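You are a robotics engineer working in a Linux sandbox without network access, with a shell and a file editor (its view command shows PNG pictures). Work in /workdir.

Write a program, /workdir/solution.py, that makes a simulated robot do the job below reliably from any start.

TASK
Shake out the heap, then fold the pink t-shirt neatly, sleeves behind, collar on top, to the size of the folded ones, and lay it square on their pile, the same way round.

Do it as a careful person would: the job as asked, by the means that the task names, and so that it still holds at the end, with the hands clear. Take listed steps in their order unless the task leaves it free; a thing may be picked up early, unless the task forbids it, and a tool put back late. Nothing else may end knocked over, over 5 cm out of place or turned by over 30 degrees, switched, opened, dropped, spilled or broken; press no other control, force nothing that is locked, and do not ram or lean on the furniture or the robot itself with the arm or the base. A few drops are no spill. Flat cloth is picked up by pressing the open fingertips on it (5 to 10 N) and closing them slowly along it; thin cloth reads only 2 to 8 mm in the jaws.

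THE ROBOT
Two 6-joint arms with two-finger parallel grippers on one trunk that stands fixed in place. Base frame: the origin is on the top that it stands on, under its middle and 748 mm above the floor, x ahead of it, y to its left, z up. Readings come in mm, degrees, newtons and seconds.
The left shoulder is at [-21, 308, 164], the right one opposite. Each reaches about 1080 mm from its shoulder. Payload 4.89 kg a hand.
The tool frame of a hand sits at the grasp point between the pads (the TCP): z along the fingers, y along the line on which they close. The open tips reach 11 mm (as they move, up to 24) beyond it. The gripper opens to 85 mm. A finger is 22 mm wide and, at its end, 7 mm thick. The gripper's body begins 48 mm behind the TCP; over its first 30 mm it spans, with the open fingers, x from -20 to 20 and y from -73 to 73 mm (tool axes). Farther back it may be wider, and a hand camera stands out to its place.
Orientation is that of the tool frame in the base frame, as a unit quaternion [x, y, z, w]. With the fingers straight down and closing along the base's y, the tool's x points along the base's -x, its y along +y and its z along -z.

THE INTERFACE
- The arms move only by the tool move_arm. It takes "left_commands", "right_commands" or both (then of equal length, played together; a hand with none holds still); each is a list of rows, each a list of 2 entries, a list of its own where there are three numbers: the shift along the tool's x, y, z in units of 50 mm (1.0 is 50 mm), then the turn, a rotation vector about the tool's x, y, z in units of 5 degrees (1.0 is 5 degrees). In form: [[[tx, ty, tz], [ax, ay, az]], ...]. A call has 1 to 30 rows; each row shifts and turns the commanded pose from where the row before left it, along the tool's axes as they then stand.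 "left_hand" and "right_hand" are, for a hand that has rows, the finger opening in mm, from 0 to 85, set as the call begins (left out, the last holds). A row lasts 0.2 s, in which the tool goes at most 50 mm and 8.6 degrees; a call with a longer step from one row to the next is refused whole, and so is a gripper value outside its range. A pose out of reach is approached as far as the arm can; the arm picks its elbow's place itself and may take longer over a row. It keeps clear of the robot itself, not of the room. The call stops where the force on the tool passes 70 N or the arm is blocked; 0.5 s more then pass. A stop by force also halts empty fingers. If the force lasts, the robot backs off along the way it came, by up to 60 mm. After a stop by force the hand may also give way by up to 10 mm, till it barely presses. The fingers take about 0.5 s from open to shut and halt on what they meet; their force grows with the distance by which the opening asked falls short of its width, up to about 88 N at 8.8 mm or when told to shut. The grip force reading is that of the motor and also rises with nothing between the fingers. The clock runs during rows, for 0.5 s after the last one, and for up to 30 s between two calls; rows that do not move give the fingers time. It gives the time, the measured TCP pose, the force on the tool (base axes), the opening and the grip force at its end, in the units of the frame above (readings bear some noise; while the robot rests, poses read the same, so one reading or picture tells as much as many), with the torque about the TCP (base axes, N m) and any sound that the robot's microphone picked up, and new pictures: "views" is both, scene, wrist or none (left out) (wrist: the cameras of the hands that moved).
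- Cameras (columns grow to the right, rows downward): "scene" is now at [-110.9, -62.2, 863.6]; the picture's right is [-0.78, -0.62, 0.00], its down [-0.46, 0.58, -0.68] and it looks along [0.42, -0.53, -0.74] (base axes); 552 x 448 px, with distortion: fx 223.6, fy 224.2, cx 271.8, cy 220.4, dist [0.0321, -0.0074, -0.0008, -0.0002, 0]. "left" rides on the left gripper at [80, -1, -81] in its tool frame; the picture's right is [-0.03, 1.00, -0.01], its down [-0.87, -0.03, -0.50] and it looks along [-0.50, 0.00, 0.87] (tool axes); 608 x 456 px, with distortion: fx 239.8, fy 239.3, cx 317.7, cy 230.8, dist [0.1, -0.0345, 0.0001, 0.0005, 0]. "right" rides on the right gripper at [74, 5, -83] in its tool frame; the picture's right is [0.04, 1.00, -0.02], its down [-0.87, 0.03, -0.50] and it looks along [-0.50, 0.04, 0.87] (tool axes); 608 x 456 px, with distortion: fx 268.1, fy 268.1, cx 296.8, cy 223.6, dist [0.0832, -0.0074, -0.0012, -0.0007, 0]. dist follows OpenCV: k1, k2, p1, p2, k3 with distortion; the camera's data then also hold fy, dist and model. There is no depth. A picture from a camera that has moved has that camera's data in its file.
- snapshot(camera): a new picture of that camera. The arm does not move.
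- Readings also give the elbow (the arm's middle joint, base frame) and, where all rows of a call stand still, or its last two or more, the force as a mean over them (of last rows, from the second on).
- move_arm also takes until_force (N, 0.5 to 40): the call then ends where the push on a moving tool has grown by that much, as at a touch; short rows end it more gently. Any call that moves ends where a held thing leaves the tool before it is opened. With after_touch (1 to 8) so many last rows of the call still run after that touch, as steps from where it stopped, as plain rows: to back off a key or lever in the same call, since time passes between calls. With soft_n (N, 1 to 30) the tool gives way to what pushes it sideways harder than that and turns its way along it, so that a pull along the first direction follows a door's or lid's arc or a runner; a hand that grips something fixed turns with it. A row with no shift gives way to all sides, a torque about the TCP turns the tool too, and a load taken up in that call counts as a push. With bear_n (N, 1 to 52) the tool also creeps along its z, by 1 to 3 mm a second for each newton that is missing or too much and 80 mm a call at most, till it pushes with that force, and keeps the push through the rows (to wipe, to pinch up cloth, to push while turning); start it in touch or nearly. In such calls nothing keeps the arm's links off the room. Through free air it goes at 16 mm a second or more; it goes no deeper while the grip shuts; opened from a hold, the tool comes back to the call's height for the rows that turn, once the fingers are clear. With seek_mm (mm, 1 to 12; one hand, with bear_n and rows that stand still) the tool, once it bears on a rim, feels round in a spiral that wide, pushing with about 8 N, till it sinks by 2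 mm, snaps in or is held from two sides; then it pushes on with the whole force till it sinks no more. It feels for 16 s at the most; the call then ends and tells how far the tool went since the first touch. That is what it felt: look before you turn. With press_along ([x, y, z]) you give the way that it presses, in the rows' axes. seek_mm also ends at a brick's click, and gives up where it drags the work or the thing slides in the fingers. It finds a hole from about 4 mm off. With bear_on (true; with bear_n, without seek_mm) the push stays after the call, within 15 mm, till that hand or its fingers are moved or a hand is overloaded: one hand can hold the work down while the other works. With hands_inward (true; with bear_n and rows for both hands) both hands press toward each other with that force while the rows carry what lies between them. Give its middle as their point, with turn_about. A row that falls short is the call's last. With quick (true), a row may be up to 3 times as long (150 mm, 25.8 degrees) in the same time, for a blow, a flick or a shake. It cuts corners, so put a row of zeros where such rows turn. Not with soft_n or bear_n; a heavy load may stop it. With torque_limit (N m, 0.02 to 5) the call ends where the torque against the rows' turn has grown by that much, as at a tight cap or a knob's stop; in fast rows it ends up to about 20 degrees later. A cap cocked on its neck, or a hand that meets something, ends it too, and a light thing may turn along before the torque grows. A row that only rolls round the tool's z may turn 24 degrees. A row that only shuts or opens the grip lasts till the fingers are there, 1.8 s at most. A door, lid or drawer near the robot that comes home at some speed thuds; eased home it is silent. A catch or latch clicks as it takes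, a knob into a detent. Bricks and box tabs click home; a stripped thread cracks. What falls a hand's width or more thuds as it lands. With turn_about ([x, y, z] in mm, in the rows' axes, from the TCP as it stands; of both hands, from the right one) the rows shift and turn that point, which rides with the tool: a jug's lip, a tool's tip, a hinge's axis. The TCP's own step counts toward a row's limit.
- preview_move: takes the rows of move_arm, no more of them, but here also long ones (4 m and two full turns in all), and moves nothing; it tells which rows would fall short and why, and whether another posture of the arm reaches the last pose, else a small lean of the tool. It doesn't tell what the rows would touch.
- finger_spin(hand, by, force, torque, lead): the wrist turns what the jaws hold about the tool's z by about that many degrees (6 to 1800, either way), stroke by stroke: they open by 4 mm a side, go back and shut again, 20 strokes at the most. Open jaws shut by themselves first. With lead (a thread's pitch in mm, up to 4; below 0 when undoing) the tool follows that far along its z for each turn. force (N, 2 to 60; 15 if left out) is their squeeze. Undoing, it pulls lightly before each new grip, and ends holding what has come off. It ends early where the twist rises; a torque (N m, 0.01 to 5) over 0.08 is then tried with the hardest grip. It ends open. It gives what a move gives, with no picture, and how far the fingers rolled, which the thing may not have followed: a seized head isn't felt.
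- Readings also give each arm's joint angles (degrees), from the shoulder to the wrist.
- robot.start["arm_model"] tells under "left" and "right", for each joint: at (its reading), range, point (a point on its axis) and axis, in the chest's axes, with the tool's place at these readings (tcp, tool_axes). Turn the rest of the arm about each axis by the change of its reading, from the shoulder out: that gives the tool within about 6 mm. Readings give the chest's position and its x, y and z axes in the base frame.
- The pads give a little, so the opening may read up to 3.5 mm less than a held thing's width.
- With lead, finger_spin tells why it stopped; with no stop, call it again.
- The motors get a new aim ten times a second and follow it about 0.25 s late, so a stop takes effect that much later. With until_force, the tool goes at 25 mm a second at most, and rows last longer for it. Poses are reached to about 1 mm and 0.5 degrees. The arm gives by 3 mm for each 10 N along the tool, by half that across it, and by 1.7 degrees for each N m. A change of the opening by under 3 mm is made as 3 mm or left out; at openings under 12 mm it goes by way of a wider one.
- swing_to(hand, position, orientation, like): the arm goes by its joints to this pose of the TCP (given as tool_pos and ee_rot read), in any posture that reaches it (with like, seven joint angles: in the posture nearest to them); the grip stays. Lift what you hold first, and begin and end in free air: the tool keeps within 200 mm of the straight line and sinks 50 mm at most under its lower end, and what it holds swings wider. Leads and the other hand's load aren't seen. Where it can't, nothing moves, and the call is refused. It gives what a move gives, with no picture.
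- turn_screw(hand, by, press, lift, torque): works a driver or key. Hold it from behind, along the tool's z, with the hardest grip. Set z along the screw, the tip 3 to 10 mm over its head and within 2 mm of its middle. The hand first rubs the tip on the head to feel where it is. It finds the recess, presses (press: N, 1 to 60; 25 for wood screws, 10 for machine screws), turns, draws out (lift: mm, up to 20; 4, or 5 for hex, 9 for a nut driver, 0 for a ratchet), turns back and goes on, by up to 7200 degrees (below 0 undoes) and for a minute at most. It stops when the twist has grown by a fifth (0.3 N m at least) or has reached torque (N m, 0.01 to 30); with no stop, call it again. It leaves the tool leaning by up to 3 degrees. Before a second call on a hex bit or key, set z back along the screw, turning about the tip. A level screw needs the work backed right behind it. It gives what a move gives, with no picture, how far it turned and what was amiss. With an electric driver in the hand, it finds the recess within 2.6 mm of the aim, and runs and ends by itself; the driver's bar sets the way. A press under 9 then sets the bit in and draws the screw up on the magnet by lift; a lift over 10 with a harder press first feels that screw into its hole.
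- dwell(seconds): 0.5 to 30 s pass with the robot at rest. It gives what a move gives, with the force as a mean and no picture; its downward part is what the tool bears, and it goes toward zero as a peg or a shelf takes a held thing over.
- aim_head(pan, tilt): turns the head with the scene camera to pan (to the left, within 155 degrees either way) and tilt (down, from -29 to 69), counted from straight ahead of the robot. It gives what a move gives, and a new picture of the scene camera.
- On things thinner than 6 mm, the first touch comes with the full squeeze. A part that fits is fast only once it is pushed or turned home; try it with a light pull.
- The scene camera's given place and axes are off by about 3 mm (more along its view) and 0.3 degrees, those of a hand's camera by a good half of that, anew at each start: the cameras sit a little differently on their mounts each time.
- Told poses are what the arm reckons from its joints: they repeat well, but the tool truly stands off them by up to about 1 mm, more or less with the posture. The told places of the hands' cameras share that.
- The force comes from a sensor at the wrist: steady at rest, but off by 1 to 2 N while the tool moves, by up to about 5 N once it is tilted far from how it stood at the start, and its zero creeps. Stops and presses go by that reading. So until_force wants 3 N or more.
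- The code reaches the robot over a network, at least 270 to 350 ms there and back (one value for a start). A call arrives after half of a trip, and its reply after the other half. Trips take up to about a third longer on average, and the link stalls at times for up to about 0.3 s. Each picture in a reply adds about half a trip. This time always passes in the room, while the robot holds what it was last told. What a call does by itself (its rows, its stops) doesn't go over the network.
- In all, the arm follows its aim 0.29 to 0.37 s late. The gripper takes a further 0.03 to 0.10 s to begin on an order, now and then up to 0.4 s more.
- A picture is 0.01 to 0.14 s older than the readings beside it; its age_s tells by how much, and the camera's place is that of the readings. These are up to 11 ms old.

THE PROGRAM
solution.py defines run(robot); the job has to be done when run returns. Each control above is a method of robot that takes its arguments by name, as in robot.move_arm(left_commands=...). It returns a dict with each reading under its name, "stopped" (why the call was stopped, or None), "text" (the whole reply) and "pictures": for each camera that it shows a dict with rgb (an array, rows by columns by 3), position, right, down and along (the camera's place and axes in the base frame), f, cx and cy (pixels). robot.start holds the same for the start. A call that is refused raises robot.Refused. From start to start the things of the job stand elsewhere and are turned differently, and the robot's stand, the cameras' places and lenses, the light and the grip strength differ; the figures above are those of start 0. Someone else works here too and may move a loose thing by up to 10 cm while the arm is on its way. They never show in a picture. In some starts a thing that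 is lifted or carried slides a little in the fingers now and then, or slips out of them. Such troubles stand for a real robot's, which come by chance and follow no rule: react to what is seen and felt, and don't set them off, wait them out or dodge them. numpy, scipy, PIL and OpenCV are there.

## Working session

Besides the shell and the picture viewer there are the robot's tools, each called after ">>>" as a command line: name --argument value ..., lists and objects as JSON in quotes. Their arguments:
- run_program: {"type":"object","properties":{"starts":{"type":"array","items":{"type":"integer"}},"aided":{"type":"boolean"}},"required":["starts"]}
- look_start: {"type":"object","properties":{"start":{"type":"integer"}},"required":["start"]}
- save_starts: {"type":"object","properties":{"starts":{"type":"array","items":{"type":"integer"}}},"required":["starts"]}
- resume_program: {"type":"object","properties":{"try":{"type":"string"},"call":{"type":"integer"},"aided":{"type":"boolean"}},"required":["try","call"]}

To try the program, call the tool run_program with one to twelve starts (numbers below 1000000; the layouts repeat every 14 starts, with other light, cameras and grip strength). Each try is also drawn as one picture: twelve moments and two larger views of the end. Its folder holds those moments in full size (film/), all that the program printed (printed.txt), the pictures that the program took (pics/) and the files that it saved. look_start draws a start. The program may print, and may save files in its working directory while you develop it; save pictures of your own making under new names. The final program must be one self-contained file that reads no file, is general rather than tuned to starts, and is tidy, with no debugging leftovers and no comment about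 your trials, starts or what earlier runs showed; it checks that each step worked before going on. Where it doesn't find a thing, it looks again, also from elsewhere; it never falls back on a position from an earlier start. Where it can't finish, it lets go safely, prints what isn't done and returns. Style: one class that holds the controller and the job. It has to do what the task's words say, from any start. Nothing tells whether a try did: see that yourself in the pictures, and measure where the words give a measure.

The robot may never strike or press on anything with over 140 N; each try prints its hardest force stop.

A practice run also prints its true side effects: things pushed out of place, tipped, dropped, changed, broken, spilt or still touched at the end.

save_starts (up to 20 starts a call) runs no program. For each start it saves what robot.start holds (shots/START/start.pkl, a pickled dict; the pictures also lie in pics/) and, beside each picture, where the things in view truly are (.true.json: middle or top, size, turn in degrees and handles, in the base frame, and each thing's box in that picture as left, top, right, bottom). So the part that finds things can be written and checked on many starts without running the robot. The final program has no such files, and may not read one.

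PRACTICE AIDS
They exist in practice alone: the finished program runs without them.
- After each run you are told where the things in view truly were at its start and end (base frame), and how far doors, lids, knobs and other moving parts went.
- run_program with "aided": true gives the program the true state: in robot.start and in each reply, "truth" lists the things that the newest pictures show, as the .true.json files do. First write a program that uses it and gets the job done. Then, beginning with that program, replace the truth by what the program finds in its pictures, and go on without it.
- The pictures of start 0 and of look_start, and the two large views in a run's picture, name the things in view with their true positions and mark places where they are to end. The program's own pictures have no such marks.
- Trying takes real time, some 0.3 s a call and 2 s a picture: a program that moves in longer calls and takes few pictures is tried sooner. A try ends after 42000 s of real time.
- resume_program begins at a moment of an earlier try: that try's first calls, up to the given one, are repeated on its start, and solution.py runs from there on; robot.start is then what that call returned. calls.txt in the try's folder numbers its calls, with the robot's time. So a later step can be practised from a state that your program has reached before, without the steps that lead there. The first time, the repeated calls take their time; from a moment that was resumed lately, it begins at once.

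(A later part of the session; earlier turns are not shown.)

```bash
cd /workdir/dev && ls -la && wc -l p*.py devbase.py x4.py && cat p0_head.py p1_geom.py
```

```text
total 152
drwxr-xr-x 2 agent agent  4096 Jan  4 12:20 .
drwxr-xr-x 9 agent agent  4096 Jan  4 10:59 ..
-rw-r--r-- 1 agent agent  3266 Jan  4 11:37 devbase.py
-rw-r--r-- 1 agent agent  1738 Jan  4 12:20 dry.py
-rw-r--r-- 1 agent agent   963 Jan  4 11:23 dry2.py
-rw-r--r-- 1 agent agent   851 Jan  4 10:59 e1.py
-rw-r--r-- 1 agent agent   955 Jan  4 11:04 e2.py
-rw-r--r-- 1 agent agent  3415 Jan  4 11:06 e3.py
-rw-r--r-- 1 agent agent  2348 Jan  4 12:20 fake.py
-rw-r--r-- 1 agent agent   995 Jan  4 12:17 gl.py
-rw-r--r-- 1 agent agent  6343 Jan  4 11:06 lib.py
-rwxr-xr-x 1 agent agent   124 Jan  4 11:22 mk.sh
-rwxr-xr-x 1 agent agent   755 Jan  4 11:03 mont.py
-rw-r--r-- 1 agent agent  1557 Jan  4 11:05 off.py
-rw-r--r-- 1 agent agent 16143 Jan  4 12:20 old_p5.txt
-rw-r--r-- 1 agent agent   537 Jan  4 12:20 p0_head.py
-rw-r--r-- 1 agent agent  6011 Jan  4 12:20 p1_geom.py
-rw-r--r-- 1 agent agent  6617 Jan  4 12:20 p2_vision.py
-rw-r--r-- 1 agent agent  9808 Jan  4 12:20 p3_shapes.py
-rw-r--r-- 1 agent agent 18748 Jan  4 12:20 p5_job.py
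-rw-r--r-- 1 agent agent   835 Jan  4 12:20 sl.py
-rw-r--r-- 1 agent agent  3431 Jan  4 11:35 v.py
-rw-r--r-- 1 agent agent  2111 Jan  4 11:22 x1.py
-rw-r--r-- 1 agent agent  1410 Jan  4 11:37 x2.py
-rw-r--r-- 1 agent agent  2783 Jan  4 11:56 x3.py
-rw-r--r-- 1 agent agent  3899 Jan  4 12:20 x4.py
   15 p0_head.py
  138 p1_geom.py
  132 p2_vision.py
  190 p3_shapes.py
  339 p5_job.py
   45 devbase.py
   65 x4.py
  924 total
"""Shake out a heaped t-shirt, fold it and lay it on the pile of folded ones.

Lengths are in mm and angles in degrees, in the robot's base frame. A hand's pose is
[x, y, z, yaw, lean_x, lean_y]: the fingers point down, are turned by yaw, and the
wrist is then leant over the TCP toward (lean_x, lean_y) by that vector's length.
"""
import itertools

import cv2
import numpy as np
from scipy import interpolate, ndimage, optimize
from scipy.spatial import distance
from scipy.spatial.transform import Rotation

HANDS = ("left", "right")


# ---------------------------------------------------------------- geometry

def vec(*parts):
    return np.hstack(parts).astype(float)


def unit(v):
    return v / (np.linalg.norm(v, axis=-1, keepdims=True) + 1e-9)


def toward(angle):
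    return vec(np.cos(np.radians(angle)), np.sin(np.radians(angle)))


def heading(v):
    return float(np.degrees(np.arctan2(v[1], v[0])))


def wrap(angle):
    return (angle + 180.0) % 360.0 - 180.0


def to_world(frame, points):
    """Plane points given in frame = (x, y, angle), in the base frame."""
    return np.asarray(points, float) @ np.array([toward(frame[2]), toward(frame[2] + 90)]) + frame[:2]


def to_frame(frame, points):
    return (np.asarray(points, float) - frame[:2]) @ np.array([toward(frame[2]), toward(frame[2] + 90)]).T


def resample(polygon, step):
    """Evenly spaced points round a closed polygon."""
    ring = np.vstack([polygon, polygon[:1]])
    run = vec(0, np.cumsum(np.linalg.norm(np.diff(ring, axis=0), axis=1)))
    at = np.linspace(0, run[-1], max(int(round(run[-1] / step)), 4), endpoint=False)
    return np.column_stack([np.interp(at, run, ring[:, k]) for k in range(2)])


def normals(ring, span=2):
    """Outward normals of an anticlockwise ring of points."""
    tangent = unit(np.roll(ring, -span, 0) - np.roll(ring, span, 0))
    return np.column_stack([tangent[:, 1], -tangent[:, 0]])


def tool_axes(pose):
    lean = Rotation.from_rotvec([-pose[5], pose[4], 0], degrees=True)
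    return (lean * Rotation.from_euler("z", pose[3], degrees=True)).as_matrix() * [-1, 1, -1]


def rows_along(track):
    """The rows of move_arm that lead from each pose of a track to the next."""
    axes = [tool_axes(pose) for pose in track]
    return [[((q - p)[:3] @ a / 50).tolist(), (Rotation.from_matrix(a.T @ b).as_rotvec(degrees=True) / 5).tolist()]
            for p, q, a, b in zip(track, track[1:], axes, axes[1:])]


# ---------------------------------------------------------------- the arms' shape

ARM_FOOT = {"left": vec(60, 420, 164), "right": vec(60, -420, 164)}
UPPER_ARM, FOREARM, SIDESTEP, WRIST, HAND = 425.0, 392.0, 134.0, 100.0, 242.0
JOINT_LOW, JOINT_HIGH = vec(-60, -60, 16, -55, 20, -169), vec(120, 90, 156, 200, 160, 169)
TRUNK = np.array([[0, 0, 40, 55], [0, 0, 120, 50], [30, 0, 170, 40], [-60, 0, 180, 40]]
                 + [[-130, 0, z, 35] for z in range(200, 800, 50)] + [[-130, 0, 860, 90]], float)


def arm_shape(hand, pose):
    """Joint angles and covering spheres (x, y, z, radius) of an arm; None if out of reach.

    The spheres come in two arrays: foot and upper arm, then forearm and hand.
    """
    side = 1.0 if hand == "right" else -1.0
    axes, foot, up = tool_axes(pose), ARM_FOOT[hand], vec(0, 0, 1)
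    (x, y, z), tcp = axes.T, pose[:3]
    wrist = tcp - HAND * z
    span = np.linalg.norm((wrist - foot)[:2])
    if span <= SIDESTEP:
        return None
    turn = heading(wrist - foot) - side * np.degrees(np.arcsin(SIDESTEP / span))
    out, inward = vec(toward(turn), 0), side * vec(toward(turn + 90), 0)
    link = unit(side * np.cross(z, inward))
    knuckle = wrist - WRIST * link - SIDESTEP * inward
    ahead, above = (knuckle - foot) @ out, (knuckle - foot)[2]
    cosine = (ahead ** 2 + above ** 2 - UPPER_ARM ** 2 - FOREARM ** 2) / (2 * UPPER_ARM * FOREARM)
    if abs(cosine) >= 1:
        return None
    bend = np.arccos(cosine)
    lift = np.arctan2(ahead, above) - np.arctan2(FOREARM * np.sin(bend), UPPER_ARM + FOREARM * cosine)
    joints = vec(side * turn, np.degrees([
        lift, bend, lift + bend + np.arctan2(link[2], link @ out), np.arccos(z @ inward),
        side * np.arctan2(np.cross(x, link) @ z, -link @ x)]))
    elbow = foot + UPPER_ARM * (np.sin(lift) * out + np.cos(lift) * up)

    def rod(a, b, radius, count):
        return np.column_stack([np.linspace(a, b, count), np.full(count, radius)])

    inner = np.vstack([rod(foot - 130 * up, foot, 75, 3), rod(foot, foot + 150 * inward, 65, 3),
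                       rod(foot + 138 * inward, elbow + 138 * inward, 52, 8),
                       rod(elbow, elbow + 150 * inward, 65, 3)])
    outer = np.vstack([rod(elbow, knuckle, 45, 8), rod(knuckle - 15 * inward, knuckle + SIDESTEP * inward, 48, 3),
                       rod(wrist - 15 * z, tcp - 90 * z, 46, 5), rod(tcp - 25 * z, tcp, 28, 2),
                       rod(tcp - 68 * z - 42 * y, tcp - 68 * z + 42 * y, 26, 3),
                       rod(tcp + 50 * x - 90 * z, tcp + 85 * x - 90 * z, 25, 2)])
    return joints, inner, outer


def gap(a, b):
    """The least distance between two sets of spheres, or between stacks of such sets."""
    a, b = a[..., :, None, :], b[..., None, :, :]
    return (np.linalg.norm(a[..., :3] - b[..., :3], axis=-1) - a[..., 3] - b[..., 3]).min(axis=(-2, -1))


def crowding(apart):
    """The cost of a distance between the two arms."""
    return 10 * np.maximum(32 - apart, 0) + 0.2 * np.maximum(80 - apart, 0)


def cheapest_leans(options):
    """Choose a lean for every pose of one or two arms' paths: (cost, paths).

    options[arm][k] holds the poses to choose from, their added leans, their costs and the arm's spheres.
    """
    total, before, steps = None, None, []
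    for stage in zip(*options):
        picks = np.array(list(itertools.product(*(range(len(arm[0])) for arm in stage)))).T
        leans, costs, spheres = ([arm[part][pick] for arm, pick in zip(stage, picks)] for part in (1, 2, 3))
        cost = sum(costs) + (crowding(gap(*spheres)) if len(stage) == 2 else 0)
        ways = np.zeros((len(cost), 1)) if total is None else total + 0.4 * sum(map(distance.cdist, leans, before))
        total, before = cost + ways.min(axis=1), leans
        steps.append((stage, picks, ways.argmin(axis=1)))
    state, paths = np.argmin(total), [[] for _ in options]
    for stage, picks, earlier in reversed(steps):
        for path, arm, pick in zip(paths, stage, picks):
            path.insert(0, arm[0][pick[state]])
        state = earlier[state]
    return total.min(), paths
```

```bash
cd /workdir/dev && cat p5_job.py
```

```text
# ---------------------------------------------------------------- the job

OPEN = 85.0
TIP = 22.5
JAW = 36.0
LEANS = np.array([vec(0, 0)] + [lean * toward(way) for lean in (11, 22, 33) for way in range(0, 360, 45)])
LEFT_PARKED = vec(30, 120, 700, 0, 0, 0)
FIXTURES = [np.array([[-40, y - 102], [165, y - 102], [165, y + 102], [-40, y + 102]]) for y in (420, -420)]
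FIXTURES.append(np.array([[-170, -55], [70, -55], [70, 55], [-170, 55]]))
P = dict(reach=125, bite=16, cuff=32, lean=45, arc=0.8, peg=15, low=70, end=0, taut=2, back=440, shake=80, sweep=0, release=30, carry=24, over=10, tilt=0, hemgrip=18, half='A', by_fold=True, hlean=50, hbite=16)


class Mishap(Exception):
    """A step did not work; the shirt has to be looked at again."""


class GiveUp(Exception):
    """The job can't be finished."""


class ShirtFolder:
    def __init__(self, robot):
        self.robot = robot
        self.reading = robot.start
        self.floor = -4.0
        self.table = None
        self.pile = None

    # ------------------------------------------------------------ moving

    def pose(self, hand):
        axes = Rotation.from_quat(self.reading[f"{hand}_ee_rot"]).as_matrix()
        lean = unit(-axes[:2, 2]) * np.degrees(np.arccos(min(-axes[2, 2], 1.0)))
        upright = Rotation.from_rotvec([lean[1], -lean[0], 0], degrees=True).as_matrix() @ axes
        joints = self.reading[f"{hand}_joint angles"]
        rough = (joints[6] - joints[0]) * (1 if hand == "left" else -1)
        return vec(self.reading[f"{hand}_tool_pos"], rough + wrap(heading(-upright[:, 0]) - rough), lean)

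    def send(self, **order):
        self.reading = self.robot.move_arm(**order)

    def move(self, paths, step=45.0, opening=None, views=None, **options):
        """Take the hands through their lists of poses together, step mm a row; a pose out of reach is passed by."""
        keys = np.array([np.vstack([self.pose(hand)] + list(path)) for hand, path in paths.items()])
        legs = np.diff(keys, axis=1)
        counts = np.maximum(np.linalg.norm(legs[..., :3], axis=2) / step, np.linalg.norm(legs[..., 3:], axis=2) / 7.5)
        ends = np.cumsum(np.maximum(np.ceil(counts.max(axis=0)), 1)).astype(int)
        tracks = interpolate.interp1d(vec(0, ends), keys, axis=1)(np.arange(ends[-1] + 1))
        for first in range(0, ends[-1], 30):
            last = min(first + 30, ends[-1])
            order = {f"{hand}_commands": rows_along(track[first:last + 1]) for hand, track in zip(paths, tracks)}
            if opening is not None and first == 0:
                order.update({f"{hand}_hand": opening for hand in paths})
            if views and last == ends[-1]:
                order["views"] = views
            self.send(**order, **options)
            if self.reading["stopped"]:
                raise Mishap(self.reading["stopped"])
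            off = np.linalg.norm(tracks - [[self.pose(hand)] for hand in paths], axis=2).max(axis=0)
            if off[last] > 10 and "bear_n" not in options:
                passed = np.searchsorted(ends, first + np.argmin(off[first:last + 1]), "right") + 1
                if passed >= len(ends):
                    raise Mishap("an arm could not reach")
                return self.move({hand: path[passed:] for hand, path in paths.items()}, np.min(step), None, views, **options)

    def strain(self, hand, pose):
        """How far a pose goes past the joints' ranges or into the robot and the room; with the arm's spheres."""
        shape = arm_shape(hand, pose)
        if shape is None:
            return 500.0, np.tile(vec(pose[:3], 50), (40, 1))
        joints, inner, outer = shape
        spheres = np.vstack([inner, outer])
        clear = [gap(spheres, TRUNK) - 15, gap(outer[11:], inner[:-3]) - 25, outer[:16, 2].min() - self.floor - 70]
        if self.table is not None:
            clear.append(-(to_frame(self.table, outer[:, :2])[:, 0] + outer[:, 3]).max() - 10)
        beyond = np.maximum(np.maximum(JOINT_LOW - joints, joints - JOINT_HIGH), 0)
        return 5 * beyond.sum() - np.minimum(clear, 0).sum(), spheres

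    def trouble(self, paths):
        """The worst strain and crowding on the straight ways through the hands' poses."""
        count = len(next(iter(paths.values())))
        keys = np.array([paths.get(hand, [self.pose(hand)] * count) for hand in HANDS])
        run = vec(0, np.cumsum(np.linalg.norm(np.diff(keys, axis=1) * [1, 1, 1, 2, 4, 4], axis=2).max(axis=0) + 1))
        worst = 0.0
        for poses in interpolate.interp1d(run, keys.swapaxes(0, 1), axis=0)(np.arange(run[-1], 20, -45)):
            (left, a), (right, b) = (self.strain(hand, pose) for hand, pose in zip(HANDS, poses))
            worst = max(worst, 10 * (left + right) + crowding(gap(a, b)))
        return worst

    def travel(self, goals, **options):
        """Take empty hands up and over to their goals, by the first way that keeps the arms clear."""
        starts = np.array([self.rise(hand) for hand in goals])
        ends = np.array(list(goals.values()))
        turning, leading = vec(0, 0, 0, 1, 1, 1), np.eye(len(goals))[:, :1]
        best_cost, best = np.inf, None
        for share in (0.5, turning, 1 - turning, leading, 1 - leading):
            way = {hand: [a, via, b] for hand, a, via, b in zip(goals, starts, starts + share * (ends - starts), ends)}
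            cost = self.trouble(way)
            if cost < best_cost:
                best_cost, best = cost, way
            if cost < 10:
                break
        self.move(best, **options)

    def leanings(self, hand, pose, level):
        """The pose with each of the added leans, their costs and the arm's spheres; level keeps both tips level."""
        leans = to_world(vec(0, 0, pose[3]), LEANS[np.abs(LEANS[:, 1]) < 1] if level else LEANS)
        poses = pose + np.pad(leans, ((0, 0), (4, 0)))
        strains, spheres = zip(*(self.strain(hand, trial) for trial in poses))
        return poses, leans, 10 * np.array(strains) + np.sum(leans ** 2, axis=1) / (12 if level else 30), np.array(spheres)

    def ease(self, hand, pose):
        poses, _, costs, _ = self.leanings(hand, pose, False)
        return poses[np.argmin(costs)]

    def plan(self, paths, hands=HANDS):
        """Share paths out among the hands, each turned the way round and leant as the arms do best.

        A path begins with the poses above and on the place that is pinched.
        """
        def choices(hand, path):
            turned = (np.array(path) + vec(0, 0, 0, 180 * half_turns, 0, 0) for half_turns in range(-3, 4))
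            return [[self.leanings(hand, pose, k < 2) for k, pose in enumerate(poses)] for poses in turned
                    if all(abs(pose[3] - heading(pose[:3] - ARM_FOOT[hand])) < 150 for pose in poses)]

        best_cost, best = np.inf, None
        for order in itertools.permutations(hands, len(paths)):
            for picks in itertools.product(*(choices(hand, path) for hand, path in zip(order, paths))):
                cost, chosen = cheapest_leans(picks)
                if cost < best_cost:
                    cost += self.trouble(dict(zip(order, chosen)))
                if cost < best_cost:
                    best_cost, best = cost, dict(zip(order, chosen))
        self.note("plan", cost=best_cost, first={h: p[1] for h, p in (best or {}).items()}, last={h: p[-3] for h, p in (best or {}).items()})
        if best_cost > 1500:
            raise Mishap("the arms can't follow the path")
        return best

    # ------------------------------------------------------------ looking

    def pictures(self):
        """The hands' pictures of the last move, each with its tool's pose."""
        return [dict(self.reading["pictures"][hand], tcp=self.pose(hand)[:3], axes=tool_axes(self.pose(hand)))
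                for hand in HANDS if hand in self.reading["pictures"]]

    def top(self):
        local = to_frame(self.table, MAP)
        return (local[..., 0] < 4) & (local[..., 0] > -780) & (local[..., 1] > -4) & (local[..., 1] < 1100)

    def pile_mask(self):
        return fill(to_world(self.pile["frame"], FOLDED * self.pile["size"]))

    def pink_in(self, pictures, height=4.0):
        return find_pink(pictures, self.floor + height, self.top() & ~morph(self.pile_mask(), cv2.MORPH_DILATE, 18))

    def rise(self, hand, height=150.0):
        pose = self.pose(hand)
        pose[2] = max(pose[2], self.floor + height)
        return pose

    def look(self, middle, height=4.0):
        """Look at the shirt from both sides above a point of the table."""
        middle = to_frame(self.table, middle)
        middle = to_world(self.table, vec(min(middle[0], -200), middle[1]))
        x, y = max(middle[0], 350), np.clip(middle[1], -260, 200)
        self.travel({"left": self.ease("left", vec(x, y + 150, 450, -90, 0, 0)),
                     "right": self.ease("right", vec(x, y - 150, 450, 90, 0, 0))}, opening=OPEN, views="wrist")
        cloth = self.pink_in(self.pictures(), height)
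        self.note("look", cloth=cloth)
        return cloth

    def survey(self):
        self.move({"left": [vec(330, 120, 520, 0, 27, 0)], "right": [vec(380, -330, 520, 0, 18, 0)]},
                  opening=OPEN, views="wrist")
        pictures = self.pictures()
        self.table = find_table(pictures, self.floor)
        self.pile = find_pile(pictures[:1], self.floor + 28, self.top(), vec(1, 1))
        heap = self.pink_in(pictures)
        self.feel_table(heap)
        self.table = find_table(pictures, self.floor)
        self.measure_pile()
        return heap

    def clearance(self):
        """Map of the distance to the pile and to what the robot stands on."""
        taken = np.any([self.pile_mask()] + [fill(polygon) for polygon in FIXTURES], axis=0)
        return (ndimage.distance_transform_edt(~taken) - ndimage.distance_transform_edt(taken)) * CELL

    def feel_table(self, heap):
        free = (self.clearance() > 90) & morph(self.top() & ~heap["mask"], cv2.MORPH_ERODE, 130)
        spot = MAP[free][nearest(MAP[free], vec(420, 0))]
        self.move({"left": [vec(330, 250, 520, 0, 0, 0)] * 2,
                   "right": [vec(spot, 200, 0, 0, 0), vec(spot, 42, 0, 0, 0)]}, opening=JAW)
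        self.press(["right"], 12)
        self.floor = self.pose("right")[2] - TIP + 2
        self.note("floor", floor=self.floor, table=self.table)

    def measure_pile(self):
        middle = to_world(self.pile["frame"], [-110, 0])
        self.travel({"right": self.rise("right", 250), "left": LEFT_PARKED}, opening=OPEN)
        pictures = []
        for offset, lean in ((vec(70, 10), vec(28, 0)), (vec(170, -90), vec(38, -10))):
            self.travel({"right": self.ease("right", vec(middle + offset, 290, 0, lean))}, views="wrist")
            pictures += self.pictures()
        self.pile = find_pile(pictures, self.floor + 28, self.top())
        self.note("pile", **self.pile)

    # ------------------------------------------------------------ handling cloth

    def press(self, hands, rows, opening=None):
        self.move({hand: [self.pose(hand)] * rows for hand in hands}, opening=opening, bear_n=7.0)

    def grip_poses(self, point, outward, bite, thickness=3.0):
        """Poses above and on an edge of the cloth, with the inner fingertip bite mm within it."""
        spot = point + (JAW / 2 - bite) * toward(outward)
        return [vec(spot, self.floor + TIP + height, outward + 90, 0, 0) for height in (120, thickness)]

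    def parting(self, pose, way):
        """The poses that draw opened fingers off the cloth."""
        return [pose + vec(25 * way, 15, 0, -0.2 * pose[4:]), pose + vec(35 * way, 100, 0, -pose[4:])]

    def pinch(self, paths):
        """Go to the first two poses of each path and pinch the cloth there."""
        self.travel({hand: path[0] for hand, path in paths.items()}, views="wrist")
        self.move({hand: [path[1] + vec(0, 0, 14, 0, 0, 0), path[1]] for hand, path in paths.items()},
                  step=vec(40, 7), opening=JAW)
        self.press(paths, 3)
        self.press(paths, 1, opening=0)
        if min(self.reading[f"{hand}_finger_gap"] for hand in paths) < 0.5:
            raise Mishap("a pinch caught no cloth")

    def let_go(self, paths):
        self.move({hand: [self.pose(hand)] * 2 + path[-2:] for hand, path in paths.items()}, step=25.0, opening=P["release"])

    def draw_out(self, cloth):
        """Pull the heap along the table by the corner that sticks out of it farthest."""
        ring = cloth["outline"]
        spokes = ring - cloth["middle"]
        point, outward = edge_at(ring, np.argmax(np.linalg.norm(spokes, axis=1) + 0.3 * spokes @ toward(30)))
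        above, on = self.grip_poses(point, heading(outward), 36)
        pull = to_world(self.table, vec(-230, to_frame(self.table, point)[1] + 520)) - on[:2]
        path = [above, on] + [on + vec(share * pull, rise, 0, 0, 0) for share, rise in ((0.3, 70), (0.88, 70), (1, 14))]
        self.travel({"left": vec(350, 470, 450, -90, 0, 0)})
        paths = self.plan([path + self.parting(path[-1], unit(pull))], ["right"])
        self.pinch(paths)
        self.move({"right": paths["right"][2:-2]}, step=35.0)
        self.let_go(paths)
        return on[:2] + pull - 230 * unit(pull)

    def choose_place(self):
        """The frame in which to spread the shirt, with the most room for it and for the hands that fold it."""
        clearance = self.clearance()
        body = np.vstack([resample(SPREAD, 30) * [1, 0.95], [HEM - [70, 0], HEM * [1, -1] - [70, 0]]])
        grips = np.array([p * [1, s] for p in (vec(-135, 210), HEM, vec(-60, 168)) for s in (1, -1)])
        origins = np.stack(np.meshgrid(np.arange(250, 600, 10), np.arange(-480, -100, 10)), -1).reshape(-1, 1, 2)
        best_score, best = -np.inf, None
        for skew in range(-24, 25, 4):
            angle = self.table[2] - 90 + skew
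            points = origins + to_world(vec(0, 0, angle), np.vstack([grips, body]))
            free = ndimage.map_coordinates(clearance, np.moveaxis((points - MAP_ORIGIN) / CELL, -1, 0), order=0)
            local, n = to_frame(self.table, points), len(grips)
            feet = np.hstack([np.linalg.norm(points[:, :n] - foot[:2], axis=2) for foot in ARM_FOOT.values()])
            room = np.hstack([free[:, :n] - 55, free[:, n:] - 30, -local[:, :n, 0] - 80, local[..., 1] - 100,
                              (feet - 280) / 2, (900 - feet) / 2])
            score = -np.exp(-room / 15).sum(axis=1) - 0.01 * abs(skew)
            k = np.argmax(score)
            if score[k] > best_score:
                best_score, best, least = score[k], vec(origins[k, 0], angle), room[k].min()
        self.note("place", frame=best, room=least)
        return best

    def shake_out(self, holds, flip):
        """Lift the shirt by two places on its top edge, shake it, and lay it down; with flip, on its other face."""
        place = self.choose_place()
        ahead, paths = toward(place[2]), []
        mirror = vec(1, -1 if flip else 1)
        lopsided = (holds[0][2] + holds[1][2])[1] * mirror[1]
        for point, facing, spot in holds:
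            above, on = self.grip_poses(point, facing, P["peg"])
            x, y = spot * mirror - [P["peg"] / 2, 0]
            y += np.sign(y) * P["taut"]
            yaw = on[3] + wrap(place[2] - facing + 180 * flip) + np.sign(y) * P["sweep"]

            def at(back, off, height, lean=0):
                return vec(to_world(place, [x - back, y - off * lopsided]), self.floor + height, yaw, lean * ahead)

            path = [above, on, on + vec(-60 * toward(facing), 250, 0, 0, 0), at(210, 0.5, 540 + x), at(P["back"], 0.6, 450 + x),
                    at(P["back"] - 90, 0.9, 375 + x), at(130, 1, P["low"], P["end"]), at(0, 0, 36, P["end"])]
            paths.append(path + self.parting(path[-1], ahead))
        paths = self.plan(paths)
        self.pinch(paths)
        self.move({hand: path[2:4] for hand, path in paths.items()})
        self.move({hand: ([path[3] - vec(0, 0, P["shake"], 0, 0, 0)] * 2 + [path[3]] * 2) * 2 for hand, path in paths.items()},
                  step=140.0, quick=True)
        self.move({hand: path[4:-2] for hand, path in paths.items()}, step=35.0, views="wrist")
        self.let_go(paths)
        return to_world(place, [-200, 0])

    def fold(self, grips, line, inward, extra, thickness, height, lean):
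        """Carry places on the cloth's edge, each with its bite, over a line given by a point on it and the way across."""
        paths = []
        for point, bite in grips:
            above, on = self.grip_poses(point, heading(-inward), bite, thickness)
            arm = (line - point) @ inward - bite
            travel = 2 * arm + extra + TIP * np.sin(np.radians(lean))
            path = [above, on] + [on + vec(share * travel * inward, rise, 0, tilt * lean * inward) for share, rise, tilt in (
                (0.17, 0.6 * P["arc"] * arm, 0.2), (0.45, P["arc"] * arm, 0.5), (0.8, max(0.6 * P["arc"] * arm, height), 0.85), (1, height, 1))]
            paths.append(path + self.parting(path[-1], inward))
        paths = self.plan(paths)
        self.pinch(paths)
        self.move({hand: path[2:-2] for hand, path in paths.items()}, step=30.0, views="wrist")
        self.let_go(paths)

    def stack(self, packet, length, by_fold, flip):
        """Lift the folded shirt by the middle of one end and drape it on the pile."""
        pile, pile_length = self.pile["frame"], -FOLDED[:, 0].min() * self.pile["size"][0]
        bite = P["carry"]
        outward = packet[2] + 180 * by_fold
        above, on = self.grip_poses(to_world(packet, [0 if by_fold else length - 14, 0]), outward, bite, 8)
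        hang = length - bite - 14 * (not by_fold)
        way = pile[2] + 180 * by_fold
        tail = to_world(pile, [-pile_length / 2, 0]) - length / 2 * toward(way)
        yaw = on[3] + wrap(way - outward + 180 * flip)
        top = self.pile["z"] + 10 + TIP

        def at(along, height, lean=0):
            return vec(tail + along * toward(way), top + height, yaw, lean * toward(way))

        path = [above, on, on + vec(-0.3 * hang * toward(outward), 0.6 * hang, 0, 0, 0),
                on + vec(-0.7 * hang * toward(outward), hang + 110, 0, 0, 0), at(-P["over"] - 20, hang + 60), at(-P["over"], hang + 5),
                at(0.3 * hang, 0.8 * hang, 0.3 * P["tilt"]), at(0.72 * hang, 0.42 * hang, 0.8 * P["tilt"]),
                at(hang + TIP * np.sin(np.radians(P["tilt"])), 12, P["tilt"])]
        paths = self.plan([path + self.parting(path[-1], toward(way))], ["right"])
        self.pinch(paths)
        self.move({"right": paths["right"][2:5]}, step=35.0, views="both")
        self.move({"right": paths["right"][5:-2]}, step=20.0, views="both")
        self.let_go(paths)
```

```bash
cd /workdir/dev && cat devbase.py x4.py mk.sh
```

```text
import time, pickle, traceback
np.set_printoptions(precision=1, suppress=True, linewidth=200)
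def say(*a):
    with open("log.txt", "a") as f:
        print(*a, file=f)
def short(v):
    if isinstance(v, dict): return {k: short(x) for k, x in v.items() if k not in ("mask", "outline")}
    if isinstance(v, (list, tuple)): return [short(x) for x in v]
    if isinstance(v, np.ndarray): return (v.round(2) if np.abs(np.nan_to_num(v)).max(initial=0) < 3 else v.round(0)).tolist() if v.size < 25 else f"<{len(v)}>"
    if isinstance(v, (float, np.floating)): return round(float(v), 2)
    if isinstance(v, np.generic): return v.item()
    return v
class Dev(ShirtFolder):
    n = 0
    t0 = time.time()
    def send(self, **order):
        ShirtFolder.send(self, **order)
        self.n += 1
        r = self.reading
        hs = [h for h in HANDS if h + "_commands" in order]
        say(f"[{self.n} t={r['time_s']:.1f} real={time.time()-self.t0:.0f}] rows={len(order[hs[0]+'_commands'])}", {k: v for k, v in order.items() if "commands" not in k}, "STOP " + r["stopped"] if r["stopped"] else "")
        for h in hs:
            say("    ", h, self.pose(h).round(0).astype(int).tolist(), "F", r[h + "_contact_force"], "gap", r[h + "_finger_gap"], r[h + "_finger_force"], "j", np.round(r[h + "_joint angles"]).astype(int).tolist())
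        for line in r["text"].split("\n"):
            if line and not line.startswith(("time_s", "left_", "right_", "left joints allow", "right joints allow", "chest", "head pan")): say("     TEXT", line[:300])
        for t in r.get("truth", []) or []:
            if "pink" in t["name"]:
                f = lambda v: np.round(v).astype(int).tolist()
                say("      T c", f(t["centre"]), "own", f(t.get("own_corners", [])), "neck", f(t.get("neck", [])), "open", t.get("lies_open"), "top", t["top_z"])
    def note(self, tag, **kw):
        say(f"NOTE {self.n} {tag}", short(kw))
        pics = self.pictures() if self.reading.get("pictures") else []
        state = {k: v for k, v in self.__dict__.items() if k not in ("robot", "reading")}
        if tag != "plan":
            pickle.dump({"kw": kw, "pics": pics, "state": state}, open(f"n{self.n:03d}_{tag}.pkl", "wb"))
    def head(self):
        try:
            self.robot.aim_head(pan=0, tilt=58); self.n += 1
        except self.robot.Refused: pass
    def which(self):
        tab = {0: [473, -103, 336, 418, -624, 413], 1: [398, -38, 344, 319, -472, 422], 2: [484, -58, 398, 274, -444, 364], 3: [386, -91, 392, 282, -429, 403], 4: [398, -44, 374, 346, -486, 362], 5: [307, -71, 449, 385, -533, 367], 6: [313, -38, 422, 341, -564, 436], 7: [477, -55, 402, 355, -489, 435], 8: [481, -13, 409, 367, -497, 400], 9: [308, -62, 407, 266, -438, 374], 10: [312, -20, 446, 279, -532, 347], 11: [311, -47, 396, 302, -423, 352], 12: [387, -87, 420, 367, -483, 370], 13: [308, -34, 429, 398, -557, 359], 14: [478, -47, 389, 401, -552, 415], 15: [484, -8, 423, 290, -416, 437], 16: [394, -58, 377, 347, -438, 412], 17: [312, -54, 411, 341, -441, 417], 18: [389, -62, 371, 354, -451, 446], 19: [558, -13, 348, 280, -425, 362]}
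        p = np.hstack([self.robot.start["pictures"][h]["position"] for h in HANDS])
        return min(tab, key=lambda k: np.abs(p - tab[k]).sum())
def run(robot):
    j = Dev(robot)
    k = j.which()
    P.update({0: dict(half="A2", sweep=20),
              1: dict(half="A2", by_fold=False, carry=36, reach=135, sweep=20, lean=30),
              2: dict(half="A1", low=45, lean=60),
              3: dict(half="B1", sweep=-20),
              4: dict(half="A1", by_fold=False, carry=30, end=-20, bite=12),
              5: dict(half="B1", tilt=30, end=-20, sweep=20, hemgrip=10),
              7: dict(half="A2", carry=34, reach=115, sweep=35, hbite=12, hemgrip=26),
              8: dict(half="A1", hbite=30, peg=22, lean=30),
              9: dict(half="B2", peg=22, sweep=20, reach=135, bite=22, hlean=30),
              12: dict(half="A2", by_fold=False, carry=45, low=45, sweep=20, end=-20, hlean=30),
              13: dict(half="A1", tilt=30, reach=145, low=45, hlean=65),
              15: dict(half="B1", hbite=26, carry=16, reach=135, low=100)}[k])
    say(k, P)
    j.head()
    try:
        heap = j.survey()
        cloth = j.look(heap["middle"])
        cloth = j.look(j.draw_out(cloth))
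        misfit, frame = find_sleeve(cloth["outline"])
        for flip in (True, False, False):
            holds = shoulder_holds(cloth["outline"], frame, 118 if flip else P["reach"])
            j.note("shoulders", misfit=misfit, frame=frame, holds=holds)
            cloth = j.look(j.shake_out(holds, flip))
            frame = j.choose_place()
            if cloth["area"] > 132000 and not flip: break
            if np.linalg.norm(cloth["outline"] - frame[:2], axis=1).min() > 45: return
        m, frame = find_hem(cloth["outline"], frame)
        m2, collar = find_collar(cloth["outline"], frame)
        frame, width = straighten(cloth["outline"], vec(collar[:2], frame[2]), np.arange(-380, -239, 10))
        j.note("flat", m=m, m2=m2, frame=frame, collar=collar, width=width, length=-to_frame(frame, cloth["outline"])[:, 0].min())
        frame = vec(collar[:2], heading(collar[:2] - to_world(frame, [-350, 0])))
        for side in (1, -1):
            ring = cloth["outline"]; local = to_frame(frame, ring)
            cuff = ring[np.argmax(local[:, 1] * side)]
            x = local[(local[:, 1] * side > 90), 0].min() + P["hemgrip"]
            corner = to_world(frame, [x, sides_at(local, x + 10)[(1 - side) // 2]])
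            inward = -side * toward(frame[2] + 90)
            j.fold([(cuff, P["cuff"]), (corner, P["bite"])], to_world(frame, [0, side * 88]), inward, 10, 3, 22, P["lean"])
            cloth = j.look(to_world(frame, [-200, 0]))
            m2, collar = find_collar(cloth["outline"], frame)
            frame = vec(collar[:2], frame[2])
            local = to_frame(frame, cloth["outline"])
            j.note("side", m2=m2, collar=collar, cuts=[sides_at(local, x) for x in (-60, -150, -250, -370)])
        ring = cloth["outline"]
        frame, width = straighten(ring, frame, np.arange(-370, -59, 10))
        local = to_frame(frame, ring)
        A = P["half"][0] == "A"
        ys = (66, -66) if P["half"][1] == "2" else (0,)
        grips = [(ring[nearest(ring, to_world(frame, [-5 if A else -415, y]))], P["hbite"]) for y in ys]
        j.fold(grips, to_world(frame, [-213, 0]), toward(frame[2] + 180 * A), 10 if A else 0, 6, 30, P["hlean"])
        cloth = j.look(to_world(frame, [-300 if A else -100, 0]), 12)
        packet, length, width = measure_packet(cloth["outline"], frame[2] + 180 * A)
        j.note("packet", packet=packet, length=length, width=width)
        j.measure_pile()
        j.stack(packet, length, P["by_fold"], not A)
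        pile = j.pile
        middle = to_world(pile["frame"], [-110, 0])
        for offset, lean in ((vec(70, 10), vec(28, 0)), (vec(170, -90), vec(38, -10))):
            j.travel({"right": j.ease("right", vec(middle + offset, 290, 0, lean))}, views="wrist", opening=OPEN)
            j.note("final")
    except Exception:
        say(traceback.format_exc())
#!/bin/bash
cd /workdir/dev; cat p[0-9]_*.py devbase.py "$@" > ../solution.py; python3 -m py_compile ../solution.py && date
```

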